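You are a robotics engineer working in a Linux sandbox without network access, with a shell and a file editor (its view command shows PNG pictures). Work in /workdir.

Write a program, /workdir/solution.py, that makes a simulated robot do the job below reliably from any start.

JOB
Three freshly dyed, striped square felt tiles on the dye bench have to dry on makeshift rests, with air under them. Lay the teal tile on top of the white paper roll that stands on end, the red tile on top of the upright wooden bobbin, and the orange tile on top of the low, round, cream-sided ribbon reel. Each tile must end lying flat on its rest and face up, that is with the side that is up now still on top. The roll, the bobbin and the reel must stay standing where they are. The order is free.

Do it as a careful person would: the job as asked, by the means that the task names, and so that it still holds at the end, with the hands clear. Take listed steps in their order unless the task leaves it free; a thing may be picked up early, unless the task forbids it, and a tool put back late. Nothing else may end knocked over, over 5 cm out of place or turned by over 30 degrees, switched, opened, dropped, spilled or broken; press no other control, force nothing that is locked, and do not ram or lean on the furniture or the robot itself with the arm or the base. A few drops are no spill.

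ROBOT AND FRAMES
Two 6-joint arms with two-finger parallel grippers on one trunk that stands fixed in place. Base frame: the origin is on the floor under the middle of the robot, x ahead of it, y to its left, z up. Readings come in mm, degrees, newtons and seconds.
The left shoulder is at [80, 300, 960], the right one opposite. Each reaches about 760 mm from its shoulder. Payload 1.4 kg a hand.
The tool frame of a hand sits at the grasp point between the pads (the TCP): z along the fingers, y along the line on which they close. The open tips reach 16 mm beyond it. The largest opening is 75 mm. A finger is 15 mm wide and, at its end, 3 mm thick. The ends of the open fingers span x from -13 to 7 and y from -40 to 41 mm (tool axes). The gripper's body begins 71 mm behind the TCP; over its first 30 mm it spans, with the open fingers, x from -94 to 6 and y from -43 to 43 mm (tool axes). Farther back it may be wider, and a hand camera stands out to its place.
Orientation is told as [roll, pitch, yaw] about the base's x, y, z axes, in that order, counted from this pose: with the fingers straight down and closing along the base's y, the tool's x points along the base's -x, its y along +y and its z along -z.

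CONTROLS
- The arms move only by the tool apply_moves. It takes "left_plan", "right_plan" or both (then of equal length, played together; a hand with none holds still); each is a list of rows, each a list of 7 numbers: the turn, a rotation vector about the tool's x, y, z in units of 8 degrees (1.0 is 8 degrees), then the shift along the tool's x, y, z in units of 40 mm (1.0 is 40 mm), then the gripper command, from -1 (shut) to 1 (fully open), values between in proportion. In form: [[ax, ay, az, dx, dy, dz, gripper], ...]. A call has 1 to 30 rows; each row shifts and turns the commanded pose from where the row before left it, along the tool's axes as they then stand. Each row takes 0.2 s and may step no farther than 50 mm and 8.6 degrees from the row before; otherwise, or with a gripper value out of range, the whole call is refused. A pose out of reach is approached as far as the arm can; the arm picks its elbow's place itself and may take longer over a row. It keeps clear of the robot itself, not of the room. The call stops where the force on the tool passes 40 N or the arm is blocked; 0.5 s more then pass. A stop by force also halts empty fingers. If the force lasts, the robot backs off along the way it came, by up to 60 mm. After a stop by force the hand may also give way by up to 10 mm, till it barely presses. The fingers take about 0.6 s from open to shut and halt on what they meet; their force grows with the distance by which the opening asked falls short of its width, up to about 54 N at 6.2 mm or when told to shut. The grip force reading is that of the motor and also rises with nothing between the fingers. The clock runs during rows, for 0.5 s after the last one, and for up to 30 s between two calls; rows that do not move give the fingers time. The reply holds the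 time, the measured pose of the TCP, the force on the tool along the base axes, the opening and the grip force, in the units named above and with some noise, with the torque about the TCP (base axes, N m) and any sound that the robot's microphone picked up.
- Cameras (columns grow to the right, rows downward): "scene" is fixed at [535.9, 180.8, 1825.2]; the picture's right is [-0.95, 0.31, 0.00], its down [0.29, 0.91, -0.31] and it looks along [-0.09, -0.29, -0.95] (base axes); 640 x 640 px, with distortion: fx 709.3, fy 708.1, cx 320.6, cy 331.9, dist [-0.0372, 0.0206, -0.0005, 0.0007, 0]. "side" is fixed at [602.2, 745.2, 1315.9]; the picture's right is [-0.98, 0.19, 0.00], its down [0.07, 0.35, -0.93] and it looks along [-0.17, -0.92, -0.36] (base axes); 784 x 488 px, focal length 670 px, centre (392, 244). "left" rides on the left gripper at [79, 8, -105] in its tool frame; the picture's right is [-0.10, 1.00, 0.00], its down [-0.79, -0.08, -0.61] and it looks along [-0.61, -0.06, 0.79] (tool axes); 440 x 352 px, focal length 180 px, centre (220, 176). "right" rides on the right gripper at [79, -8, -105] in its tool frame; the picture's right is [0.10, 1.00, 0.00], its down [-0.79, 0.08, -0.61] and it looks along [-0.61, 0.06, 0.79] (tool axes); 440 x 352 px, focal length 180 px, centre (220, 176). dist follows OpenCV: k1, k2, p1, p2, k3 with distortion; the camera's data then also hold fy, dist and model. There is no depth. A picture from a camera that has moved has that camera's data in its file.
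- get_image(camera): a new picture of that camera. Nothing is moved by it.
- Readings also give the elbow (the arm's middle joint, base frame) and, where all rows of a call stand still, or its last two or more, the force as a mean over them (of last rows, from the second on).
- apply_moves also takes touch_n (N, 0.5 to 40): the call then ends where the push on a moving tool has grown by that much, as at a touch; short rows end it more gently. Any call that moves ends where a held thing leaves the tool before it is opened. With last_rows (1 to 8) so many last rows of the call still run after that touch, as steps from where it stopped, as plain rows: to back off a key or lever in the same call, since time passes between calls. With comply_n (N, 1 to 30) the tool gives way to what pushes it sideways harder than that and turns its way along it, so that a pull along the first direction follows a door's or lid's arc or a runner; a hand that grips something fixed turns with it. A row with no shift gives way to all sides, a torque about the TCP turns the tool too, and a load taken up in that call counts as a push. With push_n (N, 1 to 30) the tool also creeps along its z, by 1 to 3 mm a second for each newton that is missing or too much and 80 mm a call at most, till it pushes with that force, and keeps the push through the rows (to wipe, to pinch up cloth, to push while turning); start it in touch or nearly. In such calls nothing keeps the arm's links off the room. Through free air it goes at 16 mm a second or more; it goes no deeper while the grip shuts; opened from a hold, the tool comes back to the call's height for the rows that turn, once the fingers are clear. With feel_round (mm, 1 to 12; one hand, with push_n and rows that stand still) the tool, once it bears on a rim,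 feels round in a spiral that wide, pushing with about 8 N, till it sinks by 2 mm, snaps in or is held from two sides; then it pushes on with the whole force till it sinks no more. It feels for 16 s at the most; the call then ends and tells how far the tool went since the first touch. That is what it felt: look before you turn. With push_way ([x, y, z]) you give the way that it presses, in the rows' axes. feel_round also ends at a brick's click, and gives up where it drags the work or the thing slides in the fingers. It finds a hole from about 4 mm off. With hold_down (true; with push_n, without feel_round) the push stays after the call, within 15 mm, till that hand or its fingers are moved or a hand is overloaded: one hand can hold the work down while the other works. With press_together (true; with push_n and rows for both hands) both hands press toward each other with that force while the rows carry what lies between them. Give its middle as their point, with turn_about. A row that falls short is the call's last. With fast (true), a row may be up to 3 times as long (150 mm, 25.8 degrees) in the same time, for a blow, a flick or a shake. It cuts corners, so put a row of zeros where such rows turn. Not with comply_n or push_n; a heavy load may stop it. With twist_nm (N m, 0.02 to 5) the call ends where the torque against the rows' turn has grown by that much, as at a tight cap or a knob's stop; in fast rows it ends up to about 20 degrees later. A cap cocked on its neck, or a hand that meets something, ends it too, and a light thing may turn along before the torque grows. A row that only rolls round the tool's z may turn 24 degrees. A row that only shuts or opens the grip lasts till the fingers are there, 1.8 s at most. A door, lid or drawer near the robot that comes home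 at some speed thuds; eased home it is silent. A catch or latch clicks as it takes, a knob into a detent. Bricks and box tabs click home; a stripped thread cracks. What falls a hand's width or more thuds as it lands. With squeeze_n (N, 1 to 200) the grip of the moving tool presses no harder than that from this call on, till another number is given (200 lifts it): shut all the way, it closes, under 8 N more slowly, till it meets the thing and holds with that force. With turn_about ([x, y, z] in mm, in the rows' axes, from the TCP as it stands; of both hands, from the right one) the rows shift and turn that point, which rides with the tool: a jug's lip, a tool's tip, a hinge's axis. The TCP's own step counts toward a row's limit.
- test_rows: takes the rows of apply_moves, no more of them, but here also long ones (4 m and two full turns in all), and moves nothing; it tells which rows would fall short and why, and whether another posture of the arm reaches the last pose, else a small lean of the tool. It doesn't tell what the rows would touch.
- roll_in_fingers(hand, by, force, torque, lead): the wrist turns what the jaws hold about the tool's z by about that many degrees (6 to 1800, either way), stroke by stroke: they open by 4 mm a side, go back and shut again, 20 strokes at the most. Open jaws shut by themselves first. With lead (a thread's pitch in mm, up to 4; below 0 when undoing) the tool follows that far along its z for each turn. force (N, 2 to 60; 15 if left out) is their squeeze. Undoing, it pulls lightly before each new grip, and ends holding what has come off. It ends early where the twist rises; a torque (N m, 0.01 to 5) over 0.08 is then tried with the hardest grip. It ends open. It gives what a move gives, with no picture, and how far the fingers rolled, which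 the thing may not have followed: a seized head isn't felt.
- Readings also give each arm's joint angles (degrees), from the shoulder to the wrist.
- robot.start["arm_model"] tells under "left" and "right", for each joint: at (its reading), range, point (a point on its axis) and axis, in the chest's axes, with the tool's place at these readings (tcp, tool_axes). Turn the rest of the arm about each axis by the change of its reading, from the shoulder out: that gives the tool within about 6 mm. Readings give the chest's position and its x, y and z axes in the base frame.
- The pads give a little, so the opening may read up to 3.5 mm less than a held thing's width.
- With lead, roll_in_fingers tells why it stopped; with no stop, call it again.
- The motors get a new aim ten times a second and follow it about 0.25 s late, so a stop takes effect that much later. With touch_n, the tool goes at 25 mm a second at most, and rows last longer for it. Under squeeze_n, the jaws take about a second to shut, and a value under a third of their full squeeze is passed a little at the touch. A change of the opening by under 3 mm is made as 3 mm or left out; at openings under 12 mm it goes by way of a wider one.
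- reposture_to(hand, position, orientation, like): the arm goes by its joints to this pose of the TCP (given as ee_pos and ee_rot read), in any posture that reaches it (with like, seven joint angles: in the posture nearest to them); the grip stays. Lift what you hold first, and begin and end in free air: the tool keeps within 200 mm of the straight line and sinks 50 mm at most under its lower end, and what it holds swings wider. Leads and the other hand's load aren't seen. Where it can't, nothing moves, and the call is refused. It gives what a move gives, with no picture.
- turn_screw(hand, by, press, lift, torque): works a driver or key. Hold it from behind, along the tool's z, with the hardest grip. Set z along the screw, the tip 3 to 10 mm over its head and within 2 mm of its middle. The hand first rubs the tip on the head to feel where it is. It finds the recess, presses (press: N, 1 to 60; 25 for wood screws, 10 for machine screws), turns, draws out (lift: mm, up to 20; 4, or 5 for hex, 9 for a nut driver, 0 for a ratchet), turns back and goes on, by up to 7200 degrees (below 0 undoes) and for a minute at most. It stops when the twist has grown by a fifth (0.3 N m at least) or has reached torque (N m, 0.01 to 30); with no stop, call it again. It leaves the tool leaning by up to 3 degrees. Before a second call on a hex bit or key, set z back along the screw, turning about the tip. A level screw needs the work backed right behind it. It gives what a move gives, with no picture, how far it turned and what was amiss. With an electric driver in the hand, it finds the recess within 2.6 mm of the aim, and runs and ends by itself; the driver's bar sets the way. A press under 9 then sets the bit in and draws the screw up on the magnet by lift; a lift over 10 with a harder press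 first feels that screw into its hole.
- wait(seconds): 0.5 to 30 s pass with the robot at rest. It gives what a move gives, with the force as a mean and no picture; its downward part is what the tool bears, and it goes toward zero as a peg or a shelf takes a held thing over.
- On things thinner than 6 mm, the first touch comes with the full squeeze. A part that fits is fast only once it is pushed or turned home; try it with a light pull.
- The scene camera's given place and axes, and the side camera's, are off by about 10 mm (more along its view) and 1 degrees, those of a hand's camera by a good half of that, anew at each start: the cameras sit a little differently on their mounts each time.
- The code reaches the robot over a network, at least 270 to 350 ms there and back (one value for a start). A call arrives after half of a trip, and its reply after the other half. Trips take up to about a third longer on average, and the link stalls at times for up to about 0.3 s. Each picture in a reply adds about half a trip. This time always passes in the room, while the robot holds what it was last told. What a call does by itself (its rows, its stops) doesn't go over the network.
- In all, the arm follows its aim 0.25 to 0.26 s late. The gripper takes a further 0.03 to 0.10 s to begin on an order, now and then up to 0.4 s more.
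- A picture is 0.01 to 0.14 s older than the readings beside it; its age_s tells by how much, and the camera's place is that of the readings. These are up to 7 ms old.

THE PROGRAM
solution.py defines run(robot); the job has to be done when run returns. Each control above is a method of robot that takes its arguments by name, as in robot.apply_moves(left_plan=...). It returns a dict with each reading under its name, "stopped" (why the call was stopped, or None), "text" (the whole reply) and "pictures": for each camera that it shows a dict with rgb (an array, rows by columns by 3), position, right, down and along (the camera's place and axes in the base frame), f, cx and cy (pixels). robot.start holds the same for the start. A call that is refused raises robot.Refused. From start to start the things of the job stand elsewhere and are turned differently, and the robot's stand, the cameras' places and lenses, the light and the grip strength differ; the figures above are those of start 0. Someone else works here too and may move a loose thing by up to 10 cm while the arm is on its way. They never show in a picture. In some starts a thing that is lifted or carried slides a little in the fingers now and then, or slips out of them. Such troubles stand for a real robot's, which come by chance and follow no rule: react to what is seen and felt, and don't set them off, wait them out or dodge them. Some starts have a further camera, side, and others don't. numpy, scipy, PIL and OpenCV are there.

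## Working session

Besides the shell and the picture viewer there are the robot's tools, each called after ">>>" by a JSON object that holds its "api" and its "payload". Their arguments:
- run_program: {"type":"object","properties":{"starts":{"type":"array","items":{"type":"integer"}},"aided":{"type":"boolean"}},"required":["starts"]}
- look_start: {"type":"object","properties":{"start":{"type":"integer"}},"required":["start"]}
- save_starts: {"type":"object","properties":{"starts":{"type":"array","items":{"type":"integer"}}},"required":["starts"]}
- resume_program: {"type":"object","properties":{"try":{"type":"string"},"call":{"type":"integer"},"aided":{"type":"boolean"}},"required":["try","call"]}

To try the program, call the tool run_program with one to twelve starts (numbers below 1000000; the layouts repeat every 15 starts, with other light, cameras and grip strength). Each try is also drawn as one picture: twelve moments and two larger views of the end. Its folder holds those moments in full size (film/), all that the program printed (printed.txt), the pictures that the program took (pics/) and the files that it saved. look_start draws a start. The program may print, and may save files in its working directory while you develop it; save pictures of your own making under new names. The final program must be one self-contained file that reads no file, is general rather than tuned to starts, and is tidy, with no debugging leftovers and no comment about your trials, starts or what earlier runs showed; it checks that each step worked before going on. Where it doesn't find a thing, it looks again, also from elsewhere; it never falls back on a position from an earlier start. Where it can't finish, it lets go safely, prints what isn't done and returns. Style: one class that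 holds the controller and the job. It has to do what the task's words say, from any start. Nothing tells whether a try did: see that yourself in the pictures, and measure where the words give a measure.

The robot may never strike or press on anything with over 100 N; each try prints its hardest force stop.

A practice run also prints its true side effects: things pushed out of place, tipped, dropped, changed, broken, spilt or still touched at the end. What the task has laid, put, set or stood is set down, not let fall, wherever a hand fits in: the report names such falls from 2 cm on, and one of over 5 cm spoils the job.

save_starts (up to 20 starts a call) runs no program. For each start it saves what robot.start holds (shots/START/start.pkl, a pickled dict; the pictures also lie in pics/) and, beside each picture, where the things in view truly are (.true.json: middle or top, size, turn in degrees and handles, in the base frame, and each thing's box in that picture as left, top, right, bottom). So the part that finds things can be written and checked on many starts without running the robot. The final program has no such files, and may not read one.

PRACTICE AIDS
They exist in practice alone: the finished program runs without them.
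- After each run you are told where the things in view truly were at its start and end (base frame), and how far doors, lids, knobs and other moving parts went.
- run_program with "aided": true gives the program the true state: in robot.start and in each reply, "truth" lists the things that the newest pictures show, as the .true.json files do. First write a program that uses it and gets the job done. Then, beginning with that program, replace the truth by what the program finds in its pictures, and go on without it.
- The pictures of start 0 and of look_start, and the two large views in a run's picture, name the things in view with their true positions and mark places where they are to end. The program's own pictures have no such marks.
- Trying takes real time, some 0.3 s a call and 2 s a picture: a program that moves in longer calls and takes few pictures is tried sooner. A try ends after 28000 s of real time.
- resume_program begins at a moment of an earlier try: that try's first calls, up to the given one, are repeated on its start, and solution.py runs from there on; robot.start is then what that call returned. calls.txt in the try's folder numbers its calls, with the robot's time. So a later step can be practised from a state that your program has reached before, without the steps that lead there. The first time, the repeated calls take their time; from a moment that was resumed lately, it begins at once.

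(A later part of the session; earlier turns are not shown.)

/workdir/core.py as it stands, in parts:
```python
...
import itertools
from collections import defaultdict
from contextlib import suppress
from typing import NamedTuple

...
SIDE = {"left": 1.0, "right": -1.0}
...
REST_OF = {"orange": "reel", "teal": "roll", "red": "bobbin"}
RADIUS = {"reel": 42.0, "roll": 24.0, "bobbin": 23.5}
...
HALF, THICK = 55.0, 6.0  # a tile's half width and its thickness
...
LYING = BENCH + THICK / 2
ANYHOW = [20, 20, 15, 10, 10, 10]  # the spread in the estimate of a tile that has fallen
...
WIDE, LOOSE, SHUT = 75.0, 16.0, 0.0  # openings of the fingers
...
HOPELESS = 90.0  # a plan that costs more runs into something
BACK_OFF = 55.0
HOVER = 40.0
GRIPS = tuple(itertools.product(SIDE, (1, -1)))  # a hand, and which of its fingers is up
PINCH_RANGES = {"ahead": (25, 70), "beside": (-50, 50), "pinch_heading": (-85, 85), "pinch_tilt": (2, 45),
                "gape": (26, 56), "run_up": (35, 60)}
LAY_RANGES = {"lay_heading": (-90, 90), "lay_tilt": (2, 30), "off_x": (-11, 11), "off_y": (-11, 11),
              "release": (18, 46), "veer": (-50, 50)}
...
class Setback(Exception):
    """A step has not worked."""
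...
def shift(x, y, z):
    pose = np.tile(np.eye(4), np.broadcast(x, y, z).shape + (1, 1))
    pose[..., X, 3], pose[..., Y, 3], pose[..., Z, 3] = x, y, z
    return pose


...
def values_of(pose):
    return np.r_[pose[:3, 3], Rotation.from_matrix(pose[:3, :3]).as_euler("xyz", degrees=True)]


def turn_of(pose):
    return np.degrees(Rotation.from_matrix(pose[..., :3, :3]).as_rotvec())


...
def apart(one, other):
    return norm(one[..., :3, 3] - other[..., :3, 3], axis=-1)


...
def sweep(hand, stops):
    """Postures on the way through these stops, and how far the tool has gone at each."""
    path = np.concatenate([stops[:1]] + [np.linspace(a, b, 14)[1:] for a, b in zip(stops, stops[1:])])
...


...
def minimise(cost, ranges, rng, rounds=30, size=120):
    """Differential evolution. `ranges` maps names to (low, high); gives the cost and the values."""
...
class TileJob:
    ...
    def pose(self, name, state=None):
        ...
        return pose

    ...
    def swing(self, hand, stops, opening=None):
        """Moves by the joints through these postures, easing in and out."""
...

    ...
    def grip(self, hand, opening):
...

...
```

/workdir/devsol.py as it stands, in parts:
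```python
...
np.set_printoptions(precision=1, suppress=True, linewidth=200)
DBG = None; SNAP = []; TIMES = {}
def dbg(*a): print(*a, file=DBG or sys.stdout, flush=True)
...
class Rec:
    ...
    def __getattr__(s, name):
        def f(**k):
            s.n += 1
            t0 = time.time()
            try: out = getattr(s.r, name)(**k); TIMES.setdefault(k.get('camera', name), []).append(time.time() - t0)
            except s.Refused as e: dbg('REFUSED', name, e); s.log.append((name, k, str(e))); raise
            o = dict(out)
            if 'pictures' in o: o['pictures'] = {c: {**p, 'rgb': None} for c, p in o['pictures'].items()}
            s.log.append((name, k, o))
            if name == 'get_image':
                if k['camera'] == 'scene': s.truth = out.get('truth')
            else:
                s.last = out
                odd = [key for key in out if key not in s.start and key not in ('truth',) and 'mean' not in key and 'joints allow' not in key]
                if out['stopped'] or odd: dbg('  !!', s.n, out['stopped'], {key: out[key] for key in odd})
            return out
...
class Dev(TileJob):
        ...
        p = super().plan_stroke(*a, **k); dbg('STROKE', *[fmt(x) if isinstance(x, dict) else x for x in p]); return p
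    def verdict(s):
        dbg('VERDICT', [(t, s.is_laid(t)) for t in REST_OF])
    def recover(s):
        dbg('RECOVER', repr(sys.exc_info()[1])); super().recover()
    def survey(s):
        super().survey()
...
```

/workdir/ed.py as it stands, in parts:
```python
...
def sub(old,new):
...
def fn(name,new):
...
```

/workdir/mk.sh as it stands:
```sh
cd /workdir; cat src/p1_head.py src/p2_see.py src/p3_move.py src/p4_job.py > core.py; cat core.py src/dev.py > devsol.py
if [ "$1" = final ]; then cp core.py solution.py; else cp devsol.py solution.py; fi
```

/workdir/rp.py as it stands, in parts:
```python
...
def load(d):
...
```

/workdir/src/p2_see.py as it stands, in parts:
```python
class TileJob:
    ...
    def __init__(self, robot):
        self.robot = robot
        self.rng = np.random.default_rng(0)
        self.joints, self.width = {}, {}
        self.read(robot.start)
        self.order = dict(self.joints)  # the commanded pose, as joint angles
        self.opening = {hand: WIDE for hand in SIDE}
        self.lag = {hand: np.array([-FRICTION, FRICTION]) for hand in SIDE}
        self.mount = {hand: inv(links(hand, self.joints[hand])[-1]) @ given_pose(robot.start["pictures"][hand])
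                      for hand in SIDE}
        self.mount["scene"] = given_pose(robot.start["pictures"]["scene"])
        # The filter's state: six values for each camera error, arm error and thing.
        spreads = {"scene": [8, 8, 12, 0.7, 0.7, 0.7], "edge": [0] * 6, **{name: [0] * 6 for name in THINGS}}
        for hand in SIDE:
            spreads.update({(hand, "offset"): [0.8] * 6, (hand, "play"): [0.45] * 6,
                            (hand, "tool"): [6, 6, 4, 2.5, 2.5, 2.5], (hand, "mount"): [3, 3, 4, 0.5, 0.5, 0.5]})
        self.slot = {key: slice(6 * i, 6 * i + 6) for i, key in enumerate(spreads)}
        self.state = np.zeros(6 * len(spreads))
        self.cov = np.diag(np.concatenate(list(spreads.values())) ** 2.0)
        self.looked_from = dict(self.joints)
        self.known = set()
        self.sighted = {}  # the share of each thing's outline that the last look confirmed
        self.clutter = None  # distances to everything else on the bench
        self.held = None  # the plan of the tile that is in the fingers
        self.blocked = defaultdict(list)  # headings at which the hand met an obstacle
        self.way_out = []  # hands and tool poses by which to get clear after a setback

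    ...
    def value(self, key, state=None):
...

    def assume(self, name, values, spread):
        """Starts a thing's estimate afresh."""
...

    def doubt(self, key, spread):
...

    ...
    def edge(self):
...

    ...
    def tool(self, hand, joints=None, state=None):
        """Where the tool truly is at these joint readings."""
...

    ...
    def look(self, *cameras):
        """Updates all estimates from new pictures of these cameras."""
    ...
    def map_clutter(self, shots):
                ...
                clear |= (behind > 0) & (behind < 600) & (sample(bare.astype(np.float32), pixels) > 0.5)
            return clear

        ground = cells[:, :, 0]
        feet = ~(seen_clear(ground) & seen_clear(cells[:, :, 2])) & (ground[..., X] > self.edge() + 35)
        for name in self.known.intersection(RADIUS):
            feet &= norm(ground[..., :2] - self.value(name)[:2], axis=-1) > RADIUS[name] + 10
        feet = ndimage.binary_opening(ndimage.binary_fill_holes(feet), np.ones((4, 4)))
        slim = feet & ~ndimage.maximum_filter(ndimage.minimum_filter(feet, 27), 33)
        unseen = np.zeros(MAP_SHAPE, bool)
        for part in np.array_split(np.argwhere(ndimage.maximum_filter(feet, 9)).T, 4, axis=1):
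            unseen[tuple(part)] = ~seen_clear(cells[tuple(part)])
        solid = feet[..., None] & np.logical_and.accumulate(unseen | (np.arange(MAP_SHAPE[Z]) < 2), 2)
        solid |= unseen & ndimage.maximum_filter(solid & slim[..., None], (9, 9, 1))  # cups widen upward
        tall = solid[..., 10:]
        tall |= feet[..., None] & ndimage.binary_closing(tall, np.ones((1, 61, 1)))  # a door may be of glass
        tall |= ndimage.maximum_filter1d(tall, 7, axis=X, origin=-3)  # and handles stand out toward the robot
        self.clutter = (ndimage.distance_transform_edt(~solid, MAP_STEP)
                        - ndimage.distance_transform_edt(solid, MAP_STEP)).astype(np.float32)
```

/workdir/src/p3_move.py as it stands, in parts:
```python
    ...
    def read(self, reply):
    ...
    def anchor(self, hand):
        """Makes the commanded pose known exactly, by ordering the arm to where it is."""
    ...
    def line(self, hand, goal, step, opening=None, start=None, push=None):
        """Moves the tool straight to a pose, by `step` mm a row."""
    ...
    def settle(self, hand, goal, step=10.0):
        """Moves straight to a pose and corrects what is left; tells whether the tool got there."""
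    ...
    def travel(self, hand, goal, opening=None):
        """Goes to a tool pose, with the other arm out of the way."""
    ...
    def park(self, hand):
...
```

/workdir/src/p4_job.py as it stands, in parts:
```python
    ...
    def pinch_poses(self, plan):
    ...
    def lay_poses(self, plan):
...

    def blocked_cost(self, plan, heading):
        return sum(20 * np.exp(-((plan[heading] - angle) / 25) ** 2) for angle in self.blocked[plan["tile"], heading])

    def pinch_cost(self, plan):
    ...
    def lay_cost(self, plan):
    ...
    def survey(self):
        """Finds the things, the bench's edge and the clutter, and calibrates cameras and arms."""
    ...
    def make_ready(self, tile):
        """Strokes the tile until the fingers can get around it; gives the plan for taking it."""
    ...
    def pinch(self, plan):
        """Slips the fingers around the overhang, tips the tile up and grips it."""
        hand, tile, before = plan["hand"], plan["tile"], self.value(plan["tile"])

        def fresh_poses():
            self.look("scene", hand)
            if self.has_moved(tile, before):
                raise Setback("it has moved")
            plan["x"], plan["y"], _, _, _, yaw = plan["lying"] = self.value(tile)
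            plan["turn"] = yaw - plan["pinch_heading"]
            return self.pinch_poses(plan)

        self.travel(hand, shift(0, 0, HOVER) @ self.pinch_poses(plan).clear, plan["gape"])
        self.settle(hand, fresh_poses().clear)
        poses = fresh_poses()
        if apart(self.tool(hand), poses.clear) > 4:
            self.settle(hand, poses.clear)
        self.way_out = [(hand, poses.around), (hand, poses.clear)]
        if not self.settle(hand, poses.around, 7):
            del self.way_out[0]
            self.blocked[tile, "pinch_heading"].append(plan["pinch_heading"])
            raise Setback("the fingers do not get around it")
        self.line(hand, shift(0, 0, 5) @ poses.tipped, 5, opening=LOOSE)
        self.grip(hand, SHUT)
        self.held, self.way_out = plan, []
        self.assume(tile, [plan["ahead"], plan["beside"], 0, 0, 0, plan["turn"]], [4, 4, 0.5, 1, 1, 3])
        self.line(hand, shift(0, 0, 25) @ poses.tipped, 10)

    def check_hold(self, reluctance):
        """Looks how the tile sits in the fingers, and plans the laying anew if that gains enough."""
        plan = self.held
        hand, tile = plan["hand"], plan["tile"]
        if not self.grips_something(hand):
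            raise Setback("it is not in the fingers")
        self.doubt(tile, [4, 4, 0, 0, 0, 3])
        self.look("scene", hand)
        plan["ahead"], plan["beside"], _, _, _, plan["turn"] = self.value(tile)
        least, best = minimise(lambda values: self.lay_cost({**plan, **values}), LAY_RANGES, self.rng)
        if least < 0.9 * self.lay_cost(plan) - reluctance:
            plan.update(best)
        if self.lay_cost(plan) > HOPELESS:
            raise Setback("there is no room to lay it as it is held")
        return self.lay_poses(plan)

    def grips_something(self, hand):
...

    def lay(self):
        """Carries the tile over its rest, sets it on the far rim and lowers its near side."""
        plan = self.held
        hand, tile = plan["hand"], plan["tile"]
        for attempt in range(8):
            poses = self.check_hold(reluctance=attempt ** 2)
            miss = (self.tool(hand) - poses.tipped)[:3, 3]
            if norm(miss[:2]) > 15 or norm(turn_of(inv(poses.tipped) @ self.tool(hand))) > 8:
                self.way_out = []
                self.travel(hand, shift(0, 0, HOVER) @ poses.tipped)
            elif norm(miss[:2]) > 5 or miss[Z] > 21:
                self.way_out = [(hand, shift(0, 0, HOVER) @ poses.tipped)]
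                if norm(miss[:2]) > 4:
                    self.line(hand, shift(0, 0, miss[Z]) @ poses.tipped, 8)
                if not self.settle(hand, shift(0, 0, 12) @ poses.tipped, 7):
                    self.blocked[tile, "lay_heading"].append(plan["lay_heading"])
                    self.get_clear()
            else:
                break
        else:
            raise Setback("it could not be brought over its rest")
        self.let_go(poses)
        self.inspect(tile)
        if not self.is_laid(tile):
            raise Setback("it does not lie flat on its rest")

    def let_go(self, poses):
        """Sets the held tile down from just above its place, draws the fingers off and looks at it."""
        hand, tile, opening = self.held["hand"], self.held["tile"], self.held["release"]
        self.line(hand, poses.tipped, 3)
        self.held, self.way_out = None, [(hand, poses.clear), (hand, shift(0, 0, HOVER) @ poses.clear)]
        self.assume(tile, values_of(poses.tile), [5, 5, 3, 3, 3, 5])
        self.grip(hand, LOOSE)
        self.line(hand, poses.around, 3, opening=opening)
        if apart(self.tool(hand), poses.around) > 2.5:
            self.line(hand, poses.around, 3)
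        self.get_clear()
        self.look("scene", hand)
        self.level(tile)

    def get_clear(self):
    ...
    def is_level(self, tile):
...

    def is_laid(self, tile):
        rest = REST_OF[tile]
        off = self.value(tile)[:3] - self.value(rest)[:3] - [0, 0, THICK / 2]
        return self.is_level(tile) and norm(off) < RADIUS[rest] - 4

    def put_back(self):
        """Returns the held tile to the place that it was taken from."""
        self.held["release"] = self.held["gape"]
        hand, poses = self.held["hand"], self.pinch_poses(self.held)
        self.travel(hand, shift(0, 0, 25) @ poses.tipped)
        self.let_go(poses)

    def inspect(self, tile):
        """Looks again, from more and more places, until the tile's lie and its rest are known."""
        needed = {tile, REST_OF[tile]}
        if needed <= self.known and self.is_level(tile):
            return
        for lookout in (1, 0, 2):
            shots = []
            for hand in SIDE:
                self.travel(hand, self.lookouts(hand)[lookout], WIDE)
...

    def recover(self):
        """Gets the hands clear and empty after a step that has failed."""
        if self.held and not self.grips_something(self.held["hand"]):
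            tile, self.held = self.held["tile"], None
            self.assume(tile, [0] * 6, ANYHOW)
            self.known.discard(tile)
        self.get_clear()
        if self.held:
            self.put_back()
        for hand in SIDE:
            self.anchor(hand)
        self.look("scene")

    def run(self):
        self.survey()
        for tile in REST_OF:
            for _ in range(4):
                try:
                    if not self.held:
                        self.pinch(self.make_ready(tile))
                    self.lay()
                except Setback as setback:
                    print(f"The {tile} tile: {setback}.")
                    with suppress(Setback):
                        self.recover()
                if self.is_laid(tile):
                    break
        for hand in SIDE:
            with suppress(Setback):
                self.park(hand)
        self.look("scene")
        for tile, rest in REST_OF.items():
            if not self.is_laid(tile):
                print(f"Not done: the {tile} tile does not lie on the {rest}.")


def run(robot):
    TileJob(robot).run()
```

View /workdir/v/a.png

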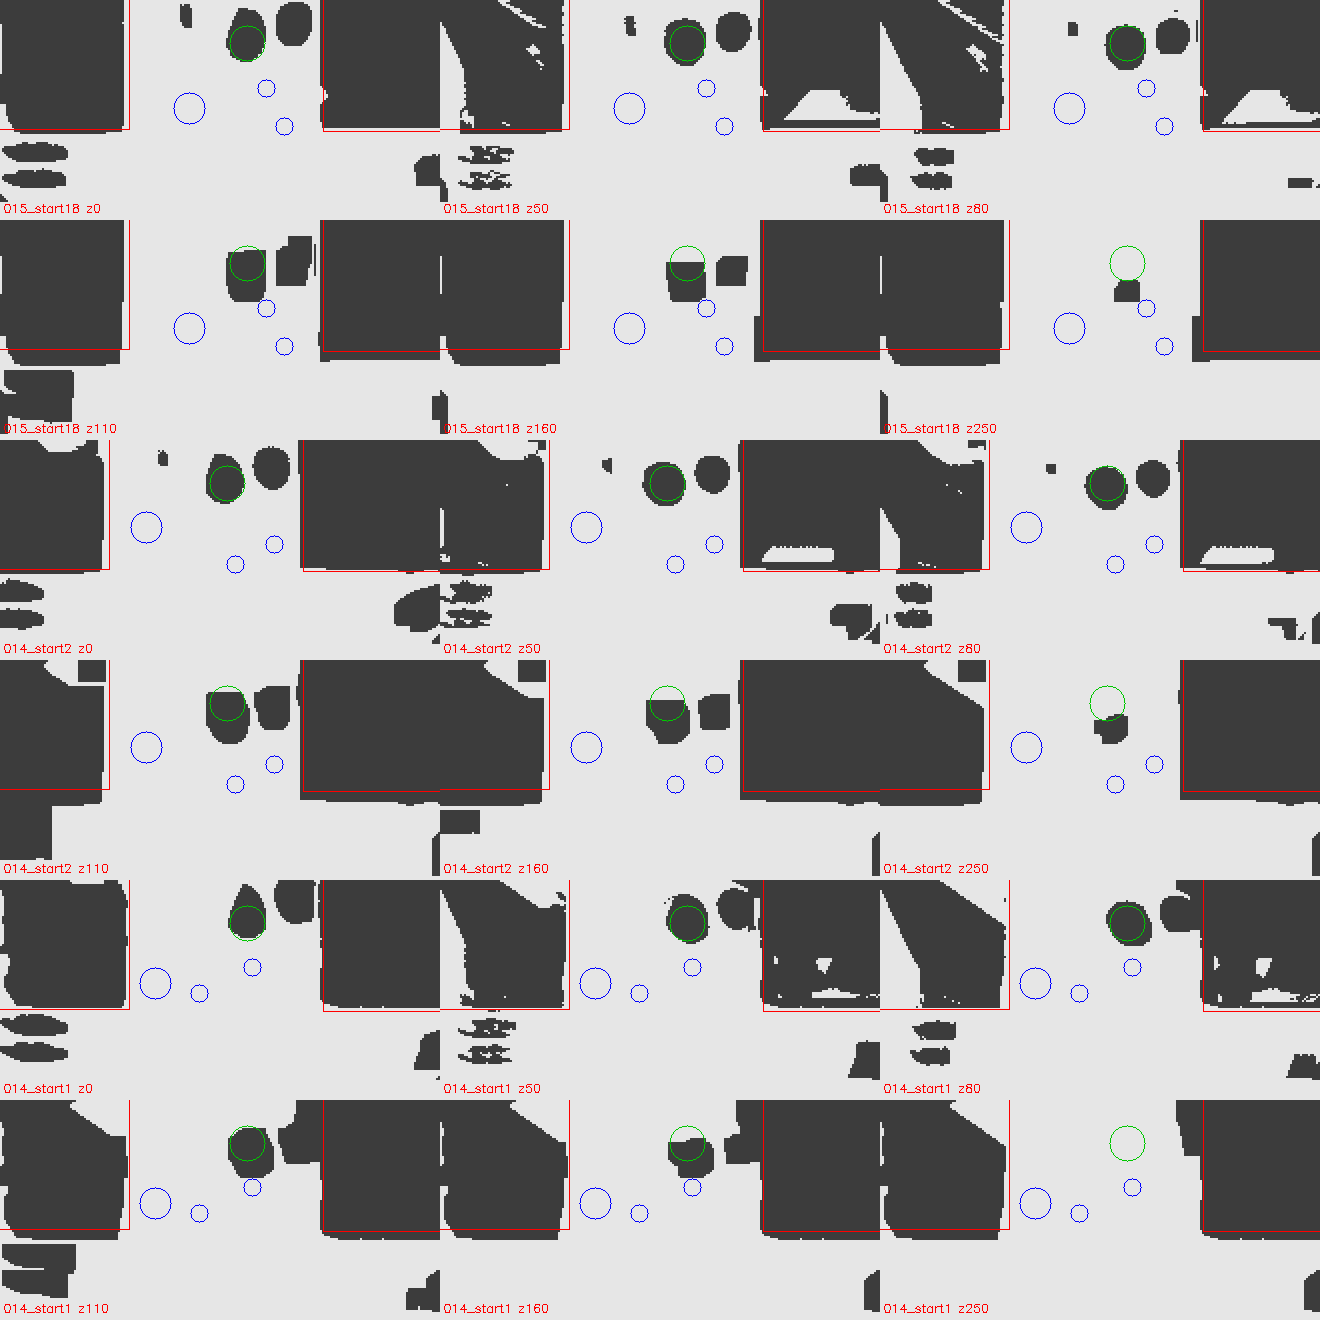

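```bash
cd /workdir && cat > e.py <<'E'
from ed import *
sub('''        tall = solid[..., 10:]
        tall |= feet[..., None] & ndimage.binary_closing(tall, np.ones((1, 61, 1)))  # a door may be of glass
        tall |= ndimage.maximum_filter1d(tall, 7, axis=X, origin=-3)  # and handles stand out toward the robot
''','''        # Furniture may have doors of glass, and handles that stand out toward the robot.
        furniture = broad[..., None] & ndimage.grey_closing(solid & broad[..., None], (1, 61, 1))
        furniture[..., 10:] = ndimage.maximum_filter1d(furniture[..., 10:], 7, axis=X, origin=-3)
        solid |= furniture
''')
sub('''        slim = feet & ~ndimage.maximum_filter(ndimage.minimum_filter(feet, 27), 33)
''','''        broad = feet & ndimage.maximum_filter(ndimage.minimum_filter(feet, 27), 33)
''')
sub('solid & slim[..., None]','solid & ~broad[..., None]')
E
python3 e.py && sh mk.sh && python3 t6.py 015_start18 014_start2 015_start13
```

```text
0.9 375.62291797592957
0.8 373.1943729500373
0.8 381.4045673747505
```

View /workdir/v/a.png

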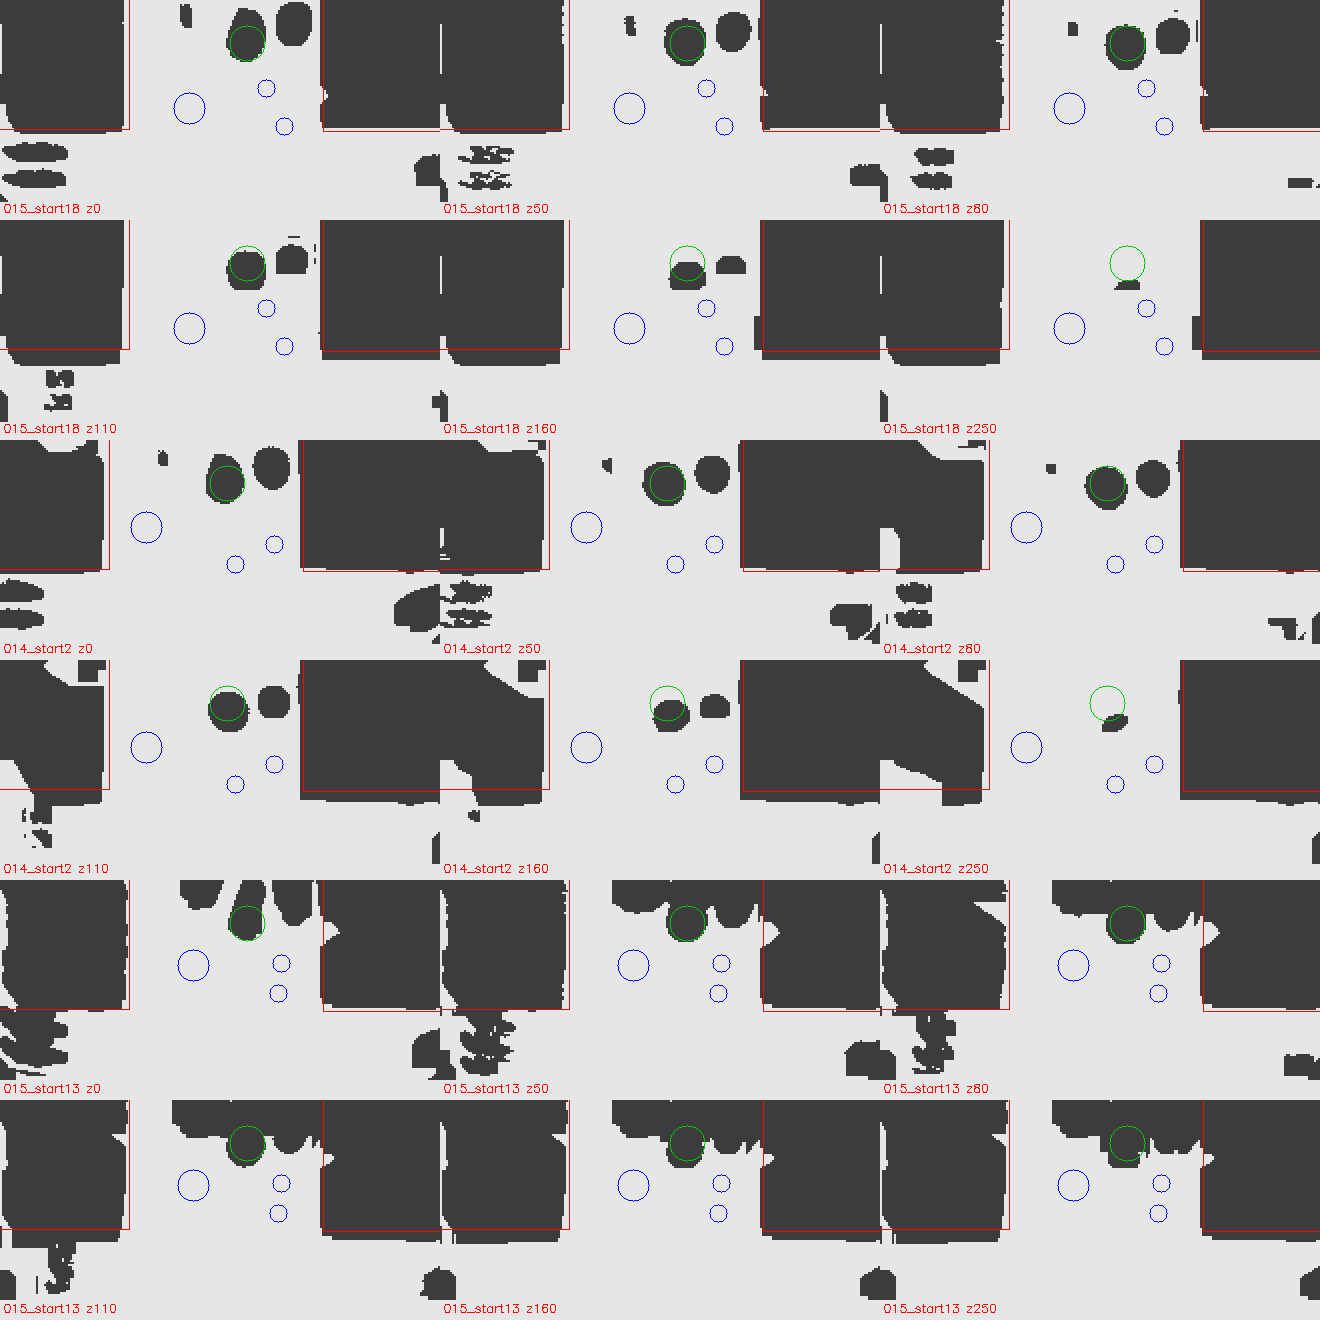

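```bash
cd /workdir && cat > e.py <<'E'
from ed import *
sub('from collections import defaultdict\nfrom contextlib import suppress\n','from collections import Counter, defaultdict\n')
sub('''BACK_OFF = 55.0
''','''TRIES = 6  # for each tile
BACK_OFF = 55.0
''')
sub('''        self.blocked = defaultdict(list)  # headings at which the hand met an obstacle
''','''        self.blocked = defaultdict(list)  # for a tile and an angle of its plan: values that met an obstacle
        self.tries = Counter()
''')
fn('blocked_cost','''    def blocked_cost(self, plan, angle):
        return sum(20 * np.exp(-((plan[angle] - value) / 25) ** 2) for value in self.blocked[plan["tile"], angle])

    def block(self, plan, angle):
        self.blocked[plan["tile"], angle].append(plan[angle])
''')
sub('self.blocked[tile, "pinch_heading"].append(plan["pinch_heading"])','self.block(plan, "pinch_heading")')
fn('lay','''    def lay(self):
        """Carries the tile over its rest, sets it on the far rim and lowers its near side."""
        plan = self.held
        hand, tile = plan["hand"], plan["tile"]
        for attempt in range(9):
            poses = self.check_hold(reluctance=attempt ** 2)
            miss = (self.tool(hand) - poses.tipped)[:3, 3]
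            if norm(miss[:2]) > 15 or norm(turn_of(inv(poses.tipped) @ self.tool(hand))) > 8:
                self.way_out = []
                self.travel(hand, shift(0, 0, HOVER) @ poses.tipped)
                continue
            self.way_out = [(hand, shift(0, 0, HOVER) @ poses.tipped)]
            if norm(miss[:2]) > 5 or miss[Z] > 21:
                if norm(miss[:2]) > 4:
                    self.line(hand, shift(0, 0, miss[Z]) @ poses.tipped, 8)
                if self.settle(hand, shift(0, 0, 12) @ poses.tipped, 7):
                    continue
            else:
                self.line(hand, poses.tipped, 3)
                if apart(self.tool(hand), poses.tipped) < 10:
                    break
            self.block(plan, "lay_heading")
            self.get_clear()
        else:
            raise Setback("it could not be brought down on its rest")
        self.let_go(poses)
        self.inspect(tile)
        if not self.is_laid(tile):
            raise Setback("it does not lie flat on its rest")
''')
sub('''        """Sets the held tile down from just above its place, draws the fingers off and looks at it."""
        hand, tile, opening = self.held["hand"], self.held["tile"], self.held["release"]
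        self.line(hand, poses.tipped, 3)
''','''        """Lowers the near side of a tile that has touched down, draws the fingers off and looks at it."""
        hand, tile, opening = self.held["hand"], self.held["tile"], self.held["release"]
''')
fn('is_laid','''    def is_laid(self, tile):
        rest = REST_OF[tile]
        off = self.value(tile)[:3] - self.value(rest)[:3] - [0, 0, THICK / 2]
        return rest in self.known and self.is_level(tile) and norm(off) < RADIUS[rest] - 4
''')
fn('put_back','''    def put_back(self):
        """Sets the held tile down on a free stretch of the bench's edge."""
        def whole(values):
            return {**self.held, **values, "lying": (0, 0, LYING, 0, 0, self.held["turn"] + values["pinch_heading"])}

        hand, y = self.held["hand"], self.held["y"]
        ranges = {key: span for key, span in PINCH_RANGES.items() if key not in ("ahead", "beside")}
        ranges.update(x=(self.edge() + 17, self.edge() + 40), y=(y - 150, y + 150))
        self.held = whole(minimise(lambda values: self.pinch_cost(whole(values)), ranges, self.rng)[1])
        self.held["release"] = self.held["gape"]
        poses = self.pinch_poses(self.held)
        self.travel(hand, shift(0, 0, 25) @ poses.tipped)
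        self.line(hand, poses.tipped, 3)
        self.let_go(poses)
''')
fn('recover','''    def recover(self):
        """Gets the hands clear and empty after a step that has failed."""
        self.read(self.robot.wait(seconds=0.5))
        if self.held and not self.grips_something(self.held["hand"]):
            tile, self.held = self.held["tile"], None
            self.assume(tile, [0] * 6, ANYHOW)
            self.known.discard(tile)
        self.get_clear()
        for hand in SIDE:
            self.anchor(hand)
        if self.held:
            self.check_grasp()
            self.put_back()
        self.look("scene")

    def withdraw(self):
        for hand in SIDE:
            self.park(hand)
        self.look("scene")

    def move_tile(self, tile):
        self.pinch(self.make_ready(tile))
        self.lay()

    def attempt(self, label, step, *arguments):
        """Runs a step and tells whether it went through."""
        try:
            step(*arguments)
        except Setback as setback:
            print(f"{label}: {setback}.")
            return False
        return True

    def next_tile(self):
        return next((tile for tile in REST_OF if not self.is_laid(tile) and self.tries[tile] < TRIES), None)

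    def lay_all(self):
        """Works until a look with both arms out of the way leaves nothing to do."""
        while tile := self.next_tile():
            self.tries[tile] += 1
            if not self.attempt(f"The {tile} tile", self.move_tile, tile):
                if not any(self.attempt("Getting clear", self.recover) for _ in range(4)):
                    return
            if not self.next_tile():
                any(self.attempt("Withdrawing", self.withdraw) for _ in range(3))
''')
sub('''    def run(self):
        self.survey()
        for tile in REST_OF:
            for _ in range(4):
                try:
                    if not self.held:
                        self.pinch(self.make_ready(tile))
                    self.lay()
                except Setback as setback:
                    print(f"The {tile} tile: {setback}.")
                    with suppress(Setback):
                        self.recover()
                if self.is_laid(tile):
                    break
        for hand in SIDE:
            with suppress(Setback):
                self.park(hand)
        self.look("scene")
''','''    def run(self):
        if self.attempt("The survey", self.survey):
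            self.lay_all()
''')
fn('check_hold','''    def check_grasp(self):
        """Feels whether the tile is still in the fingers, and looks how it sits there."""
        plan = self.held
        hand, tile = plan["hand"], plan["tile"]
        if not self.grips_something(hand):
            raise Setback("it is not in the fingers")
        self.doubt(tile, [4, 4, 0, 0, 0, 3])
        self.look("scene", hand)
        plan["ahead"], plan["beside"], _, _, _, plan["turn"] = self.value(tile)

    def replan(self, reluctance):
        """Plans the laying anew, for the tile as it is held, if that gains enough; gives its poses."""
        plan = self.held
        least, best = minimise(lambda values: self.lay_cost({**plan, **values}), LAY_RANGES, self.rng)
        if least < 0.9 * self.lay_cost(plan) - reluctance:
            plan.update(best)
        if self.lay_cost(plan) > HOPELESS:
            raise Setback("there is no room to lay it as it is held")
        return self.lay_poses(plan)
''')
sub('''            poses = self.check_hold(reluctance=attempt ** 2)
''','''            self.check_grasp()
            poses = self.replan(reluctance=attempt ** 2)
''')
E
python3 e.py && sh mk.sh && python3 --version && python3 - <<'E'
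import pickle
log,_,_=pickle.load(open('/workdir/runs/015_start18/log.pkl','rb'))
for l in log:
    if l[0]=='get_image': print(l[2].keys(), l[2]['text'][:300]); break
print(log[0][2].keys())
E
```

```text
Python 3.13.15
dict_keys(['stopped', 'text', 'taken', 'truth', 'pictures']) taken
dict_keys(['stopped', 'text', 'time_s', 'left_ee_pos', 'left_ee_rot', 'left_ft_force', 'left_torque', 'left_grip_width', 'left_grasp_force', 'left_joint angles', 'left_elbow', 'right_ee_pos', 'right_ee_rot', 'right_ft_force', 'right_torque', 'right_grip_width', 'right_grasp_force', 'right_joint angles', 'right_elbow', 'chest position', 'chest axes', 'truth', 'pictures', 'arm_model'])
```

```bash
cd /workdir && for f in runs/015_*/dbg.txt runs/014_start[01459]/dbg.txt; do grep ' look' $f | tail -1 | cut -c1-75; done; cat > e.py <<'E'
from ed import *
fn('move_tile','''    def move_tile(self, tile):
        self.inspect(tile)
        if not self.is_laid(tile):
            self.pinch(self.make_ready(tile))
            self.lay()
''')
fn('withdraw','''    def withdraw(self):
        """Parks both arms and looks over the work; a tile that does not show as expected is doubted."""
        for hand in SIDE:
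            self.park(hand)
        self.look("scene")
        for tile in REST_OF:
            if self.sighted[tile] < 0.4:
                self.doubt(tile, ANYHOW)
''')
sub('''    def verdict(s):
''','''    def swing(s, hand, stops, opening=None):
        if DROP and s.held:
            if not hasattr(s, 'drops'):
                g = np.random.default_rng(zlib.crc32(s.robot.start['pictures']['scene']['position'].__repr__().encode()) + DROP)
                s.drops = {str(t): g.uniform(0.25, 1) for t in g.permutation(list(REST_OF))[:2]}
            if s.held['tile'] in s.drops:
                path, along = sweep(hand, np.array([s.joints[hand], *stops])); k = int(np.searchsorted(along, along[-1] * s.drops.pop(s.held['tile'])))
                super().swing(hand, list(path[k:0:-4][::-1])); dbg('DROP', s.held['tile'], values_of(s.pose(s.held['tile'])))
                s.grip(hand, 60); s.grip(hand, 60); s.grip(hand, SHUT); raise Setback('test drop')
        super().swing(hand, stops, opening)
    def verdict(s):
''')
sub("DBG = None; SNAP","DROP = 1\nDBG = None; SNAP")
sub('''    def recover(s):
        dbg('RECOVER', repr(sys.exc_info()[1])); super().recover()
''','''    def attempt(s, label, step, *a):
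        def f():
            try: step(*a)
            except Setback as e: dbg('SETBACK', label, e); raise
        return super().attempt(label, f)
    def find_slant(s, tile, shots):
        super().find_slant(tile, shots); T = s.robot.truth; T = (T['things'] if isinstance(T, dict) else T) or []
        dbg('SLANT', tile, s.value(tile), f'({s.sighted[tile]:.1f})', [(a['centre'], a.get('tilt')) for a in T if a['name'] == 'felted coaster' and norm(a['centre'] - s.value(tile)[:3]) < 60])
''')
sub("if key not in s.start and key not in ('truth',)","if key not in s.start and key not in ('truth', 'stops so far')")
E
python3 e.py && sh mk.sh && python3 -m pyflakes core.py 2>&1 | head
```

```text
  look37 s ora 1,4 (1.0) tea 0,4 (0.8) red 0,3 (0.9) ree 0,3 (0.0) rol 2,3 
  look37 s ora 6,2 (1.0) tea 5,1 (0.9) red 6,2 (0.9) ree 6,1 (0.0) rol 9,-2
  look37 s ora -8,3 (0.9) tea -8,3 (1.0) red -8,4 (0.9) ree -9,2 (0.0) rol 
  look37 s ora 2,0 (1.0) tea 2,0 (0.7) red 2,0 (0.9) ree 2,-0 (0.0) rol 3,-
  look38 s ora -3,5 (1.0) tea -3,4 (1.0) red -3,4 (0.9) ree -4,3 (0.0) rol 
  look40 s ora -7,2 (1.0) tea -7,2 (0.7) red -7,2 (0.9) ree -8,2 (0.0) rol 
  look38 s ora 2,2 (1.0) tea 2,3 (0.7) red 2,2 (0.9) ree 1,2 (0.0) rol 4,3 
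  look38 s ora -4,-3 (0.9) tea -2,-1 (0.6) red -3,-2 (0.8) ree -3,-3 (0.0) 
  look39 s ora -0,2 (1.0) tea -1,2 (0.7) red -0,2 (0.9) ree -1,2 (0.0) rol 
  look37 s ora 1,4 (0.7) tea 1,1 (0.9) red 1,1 (0.9) ree 1,0 (0.0) rol 3,0 
  look37 s ora 3,1 (0.8) tea 4,1 (0.8) red 3,2 (0.9) ree 3,2 (0.0) rol 4,0 
  look39 s ora 0,2 (1.0) tea 1,1 (0.8) red 0,1 (0.9) ree 0,1 (0.0) rol 1,-0
  look38 s ora 13,1 (1.0) tea 13,1 (0.9) red 12,2 (0.8) ree 13,2 (0.0) rol 
python3.13: No module named pyflakes
```

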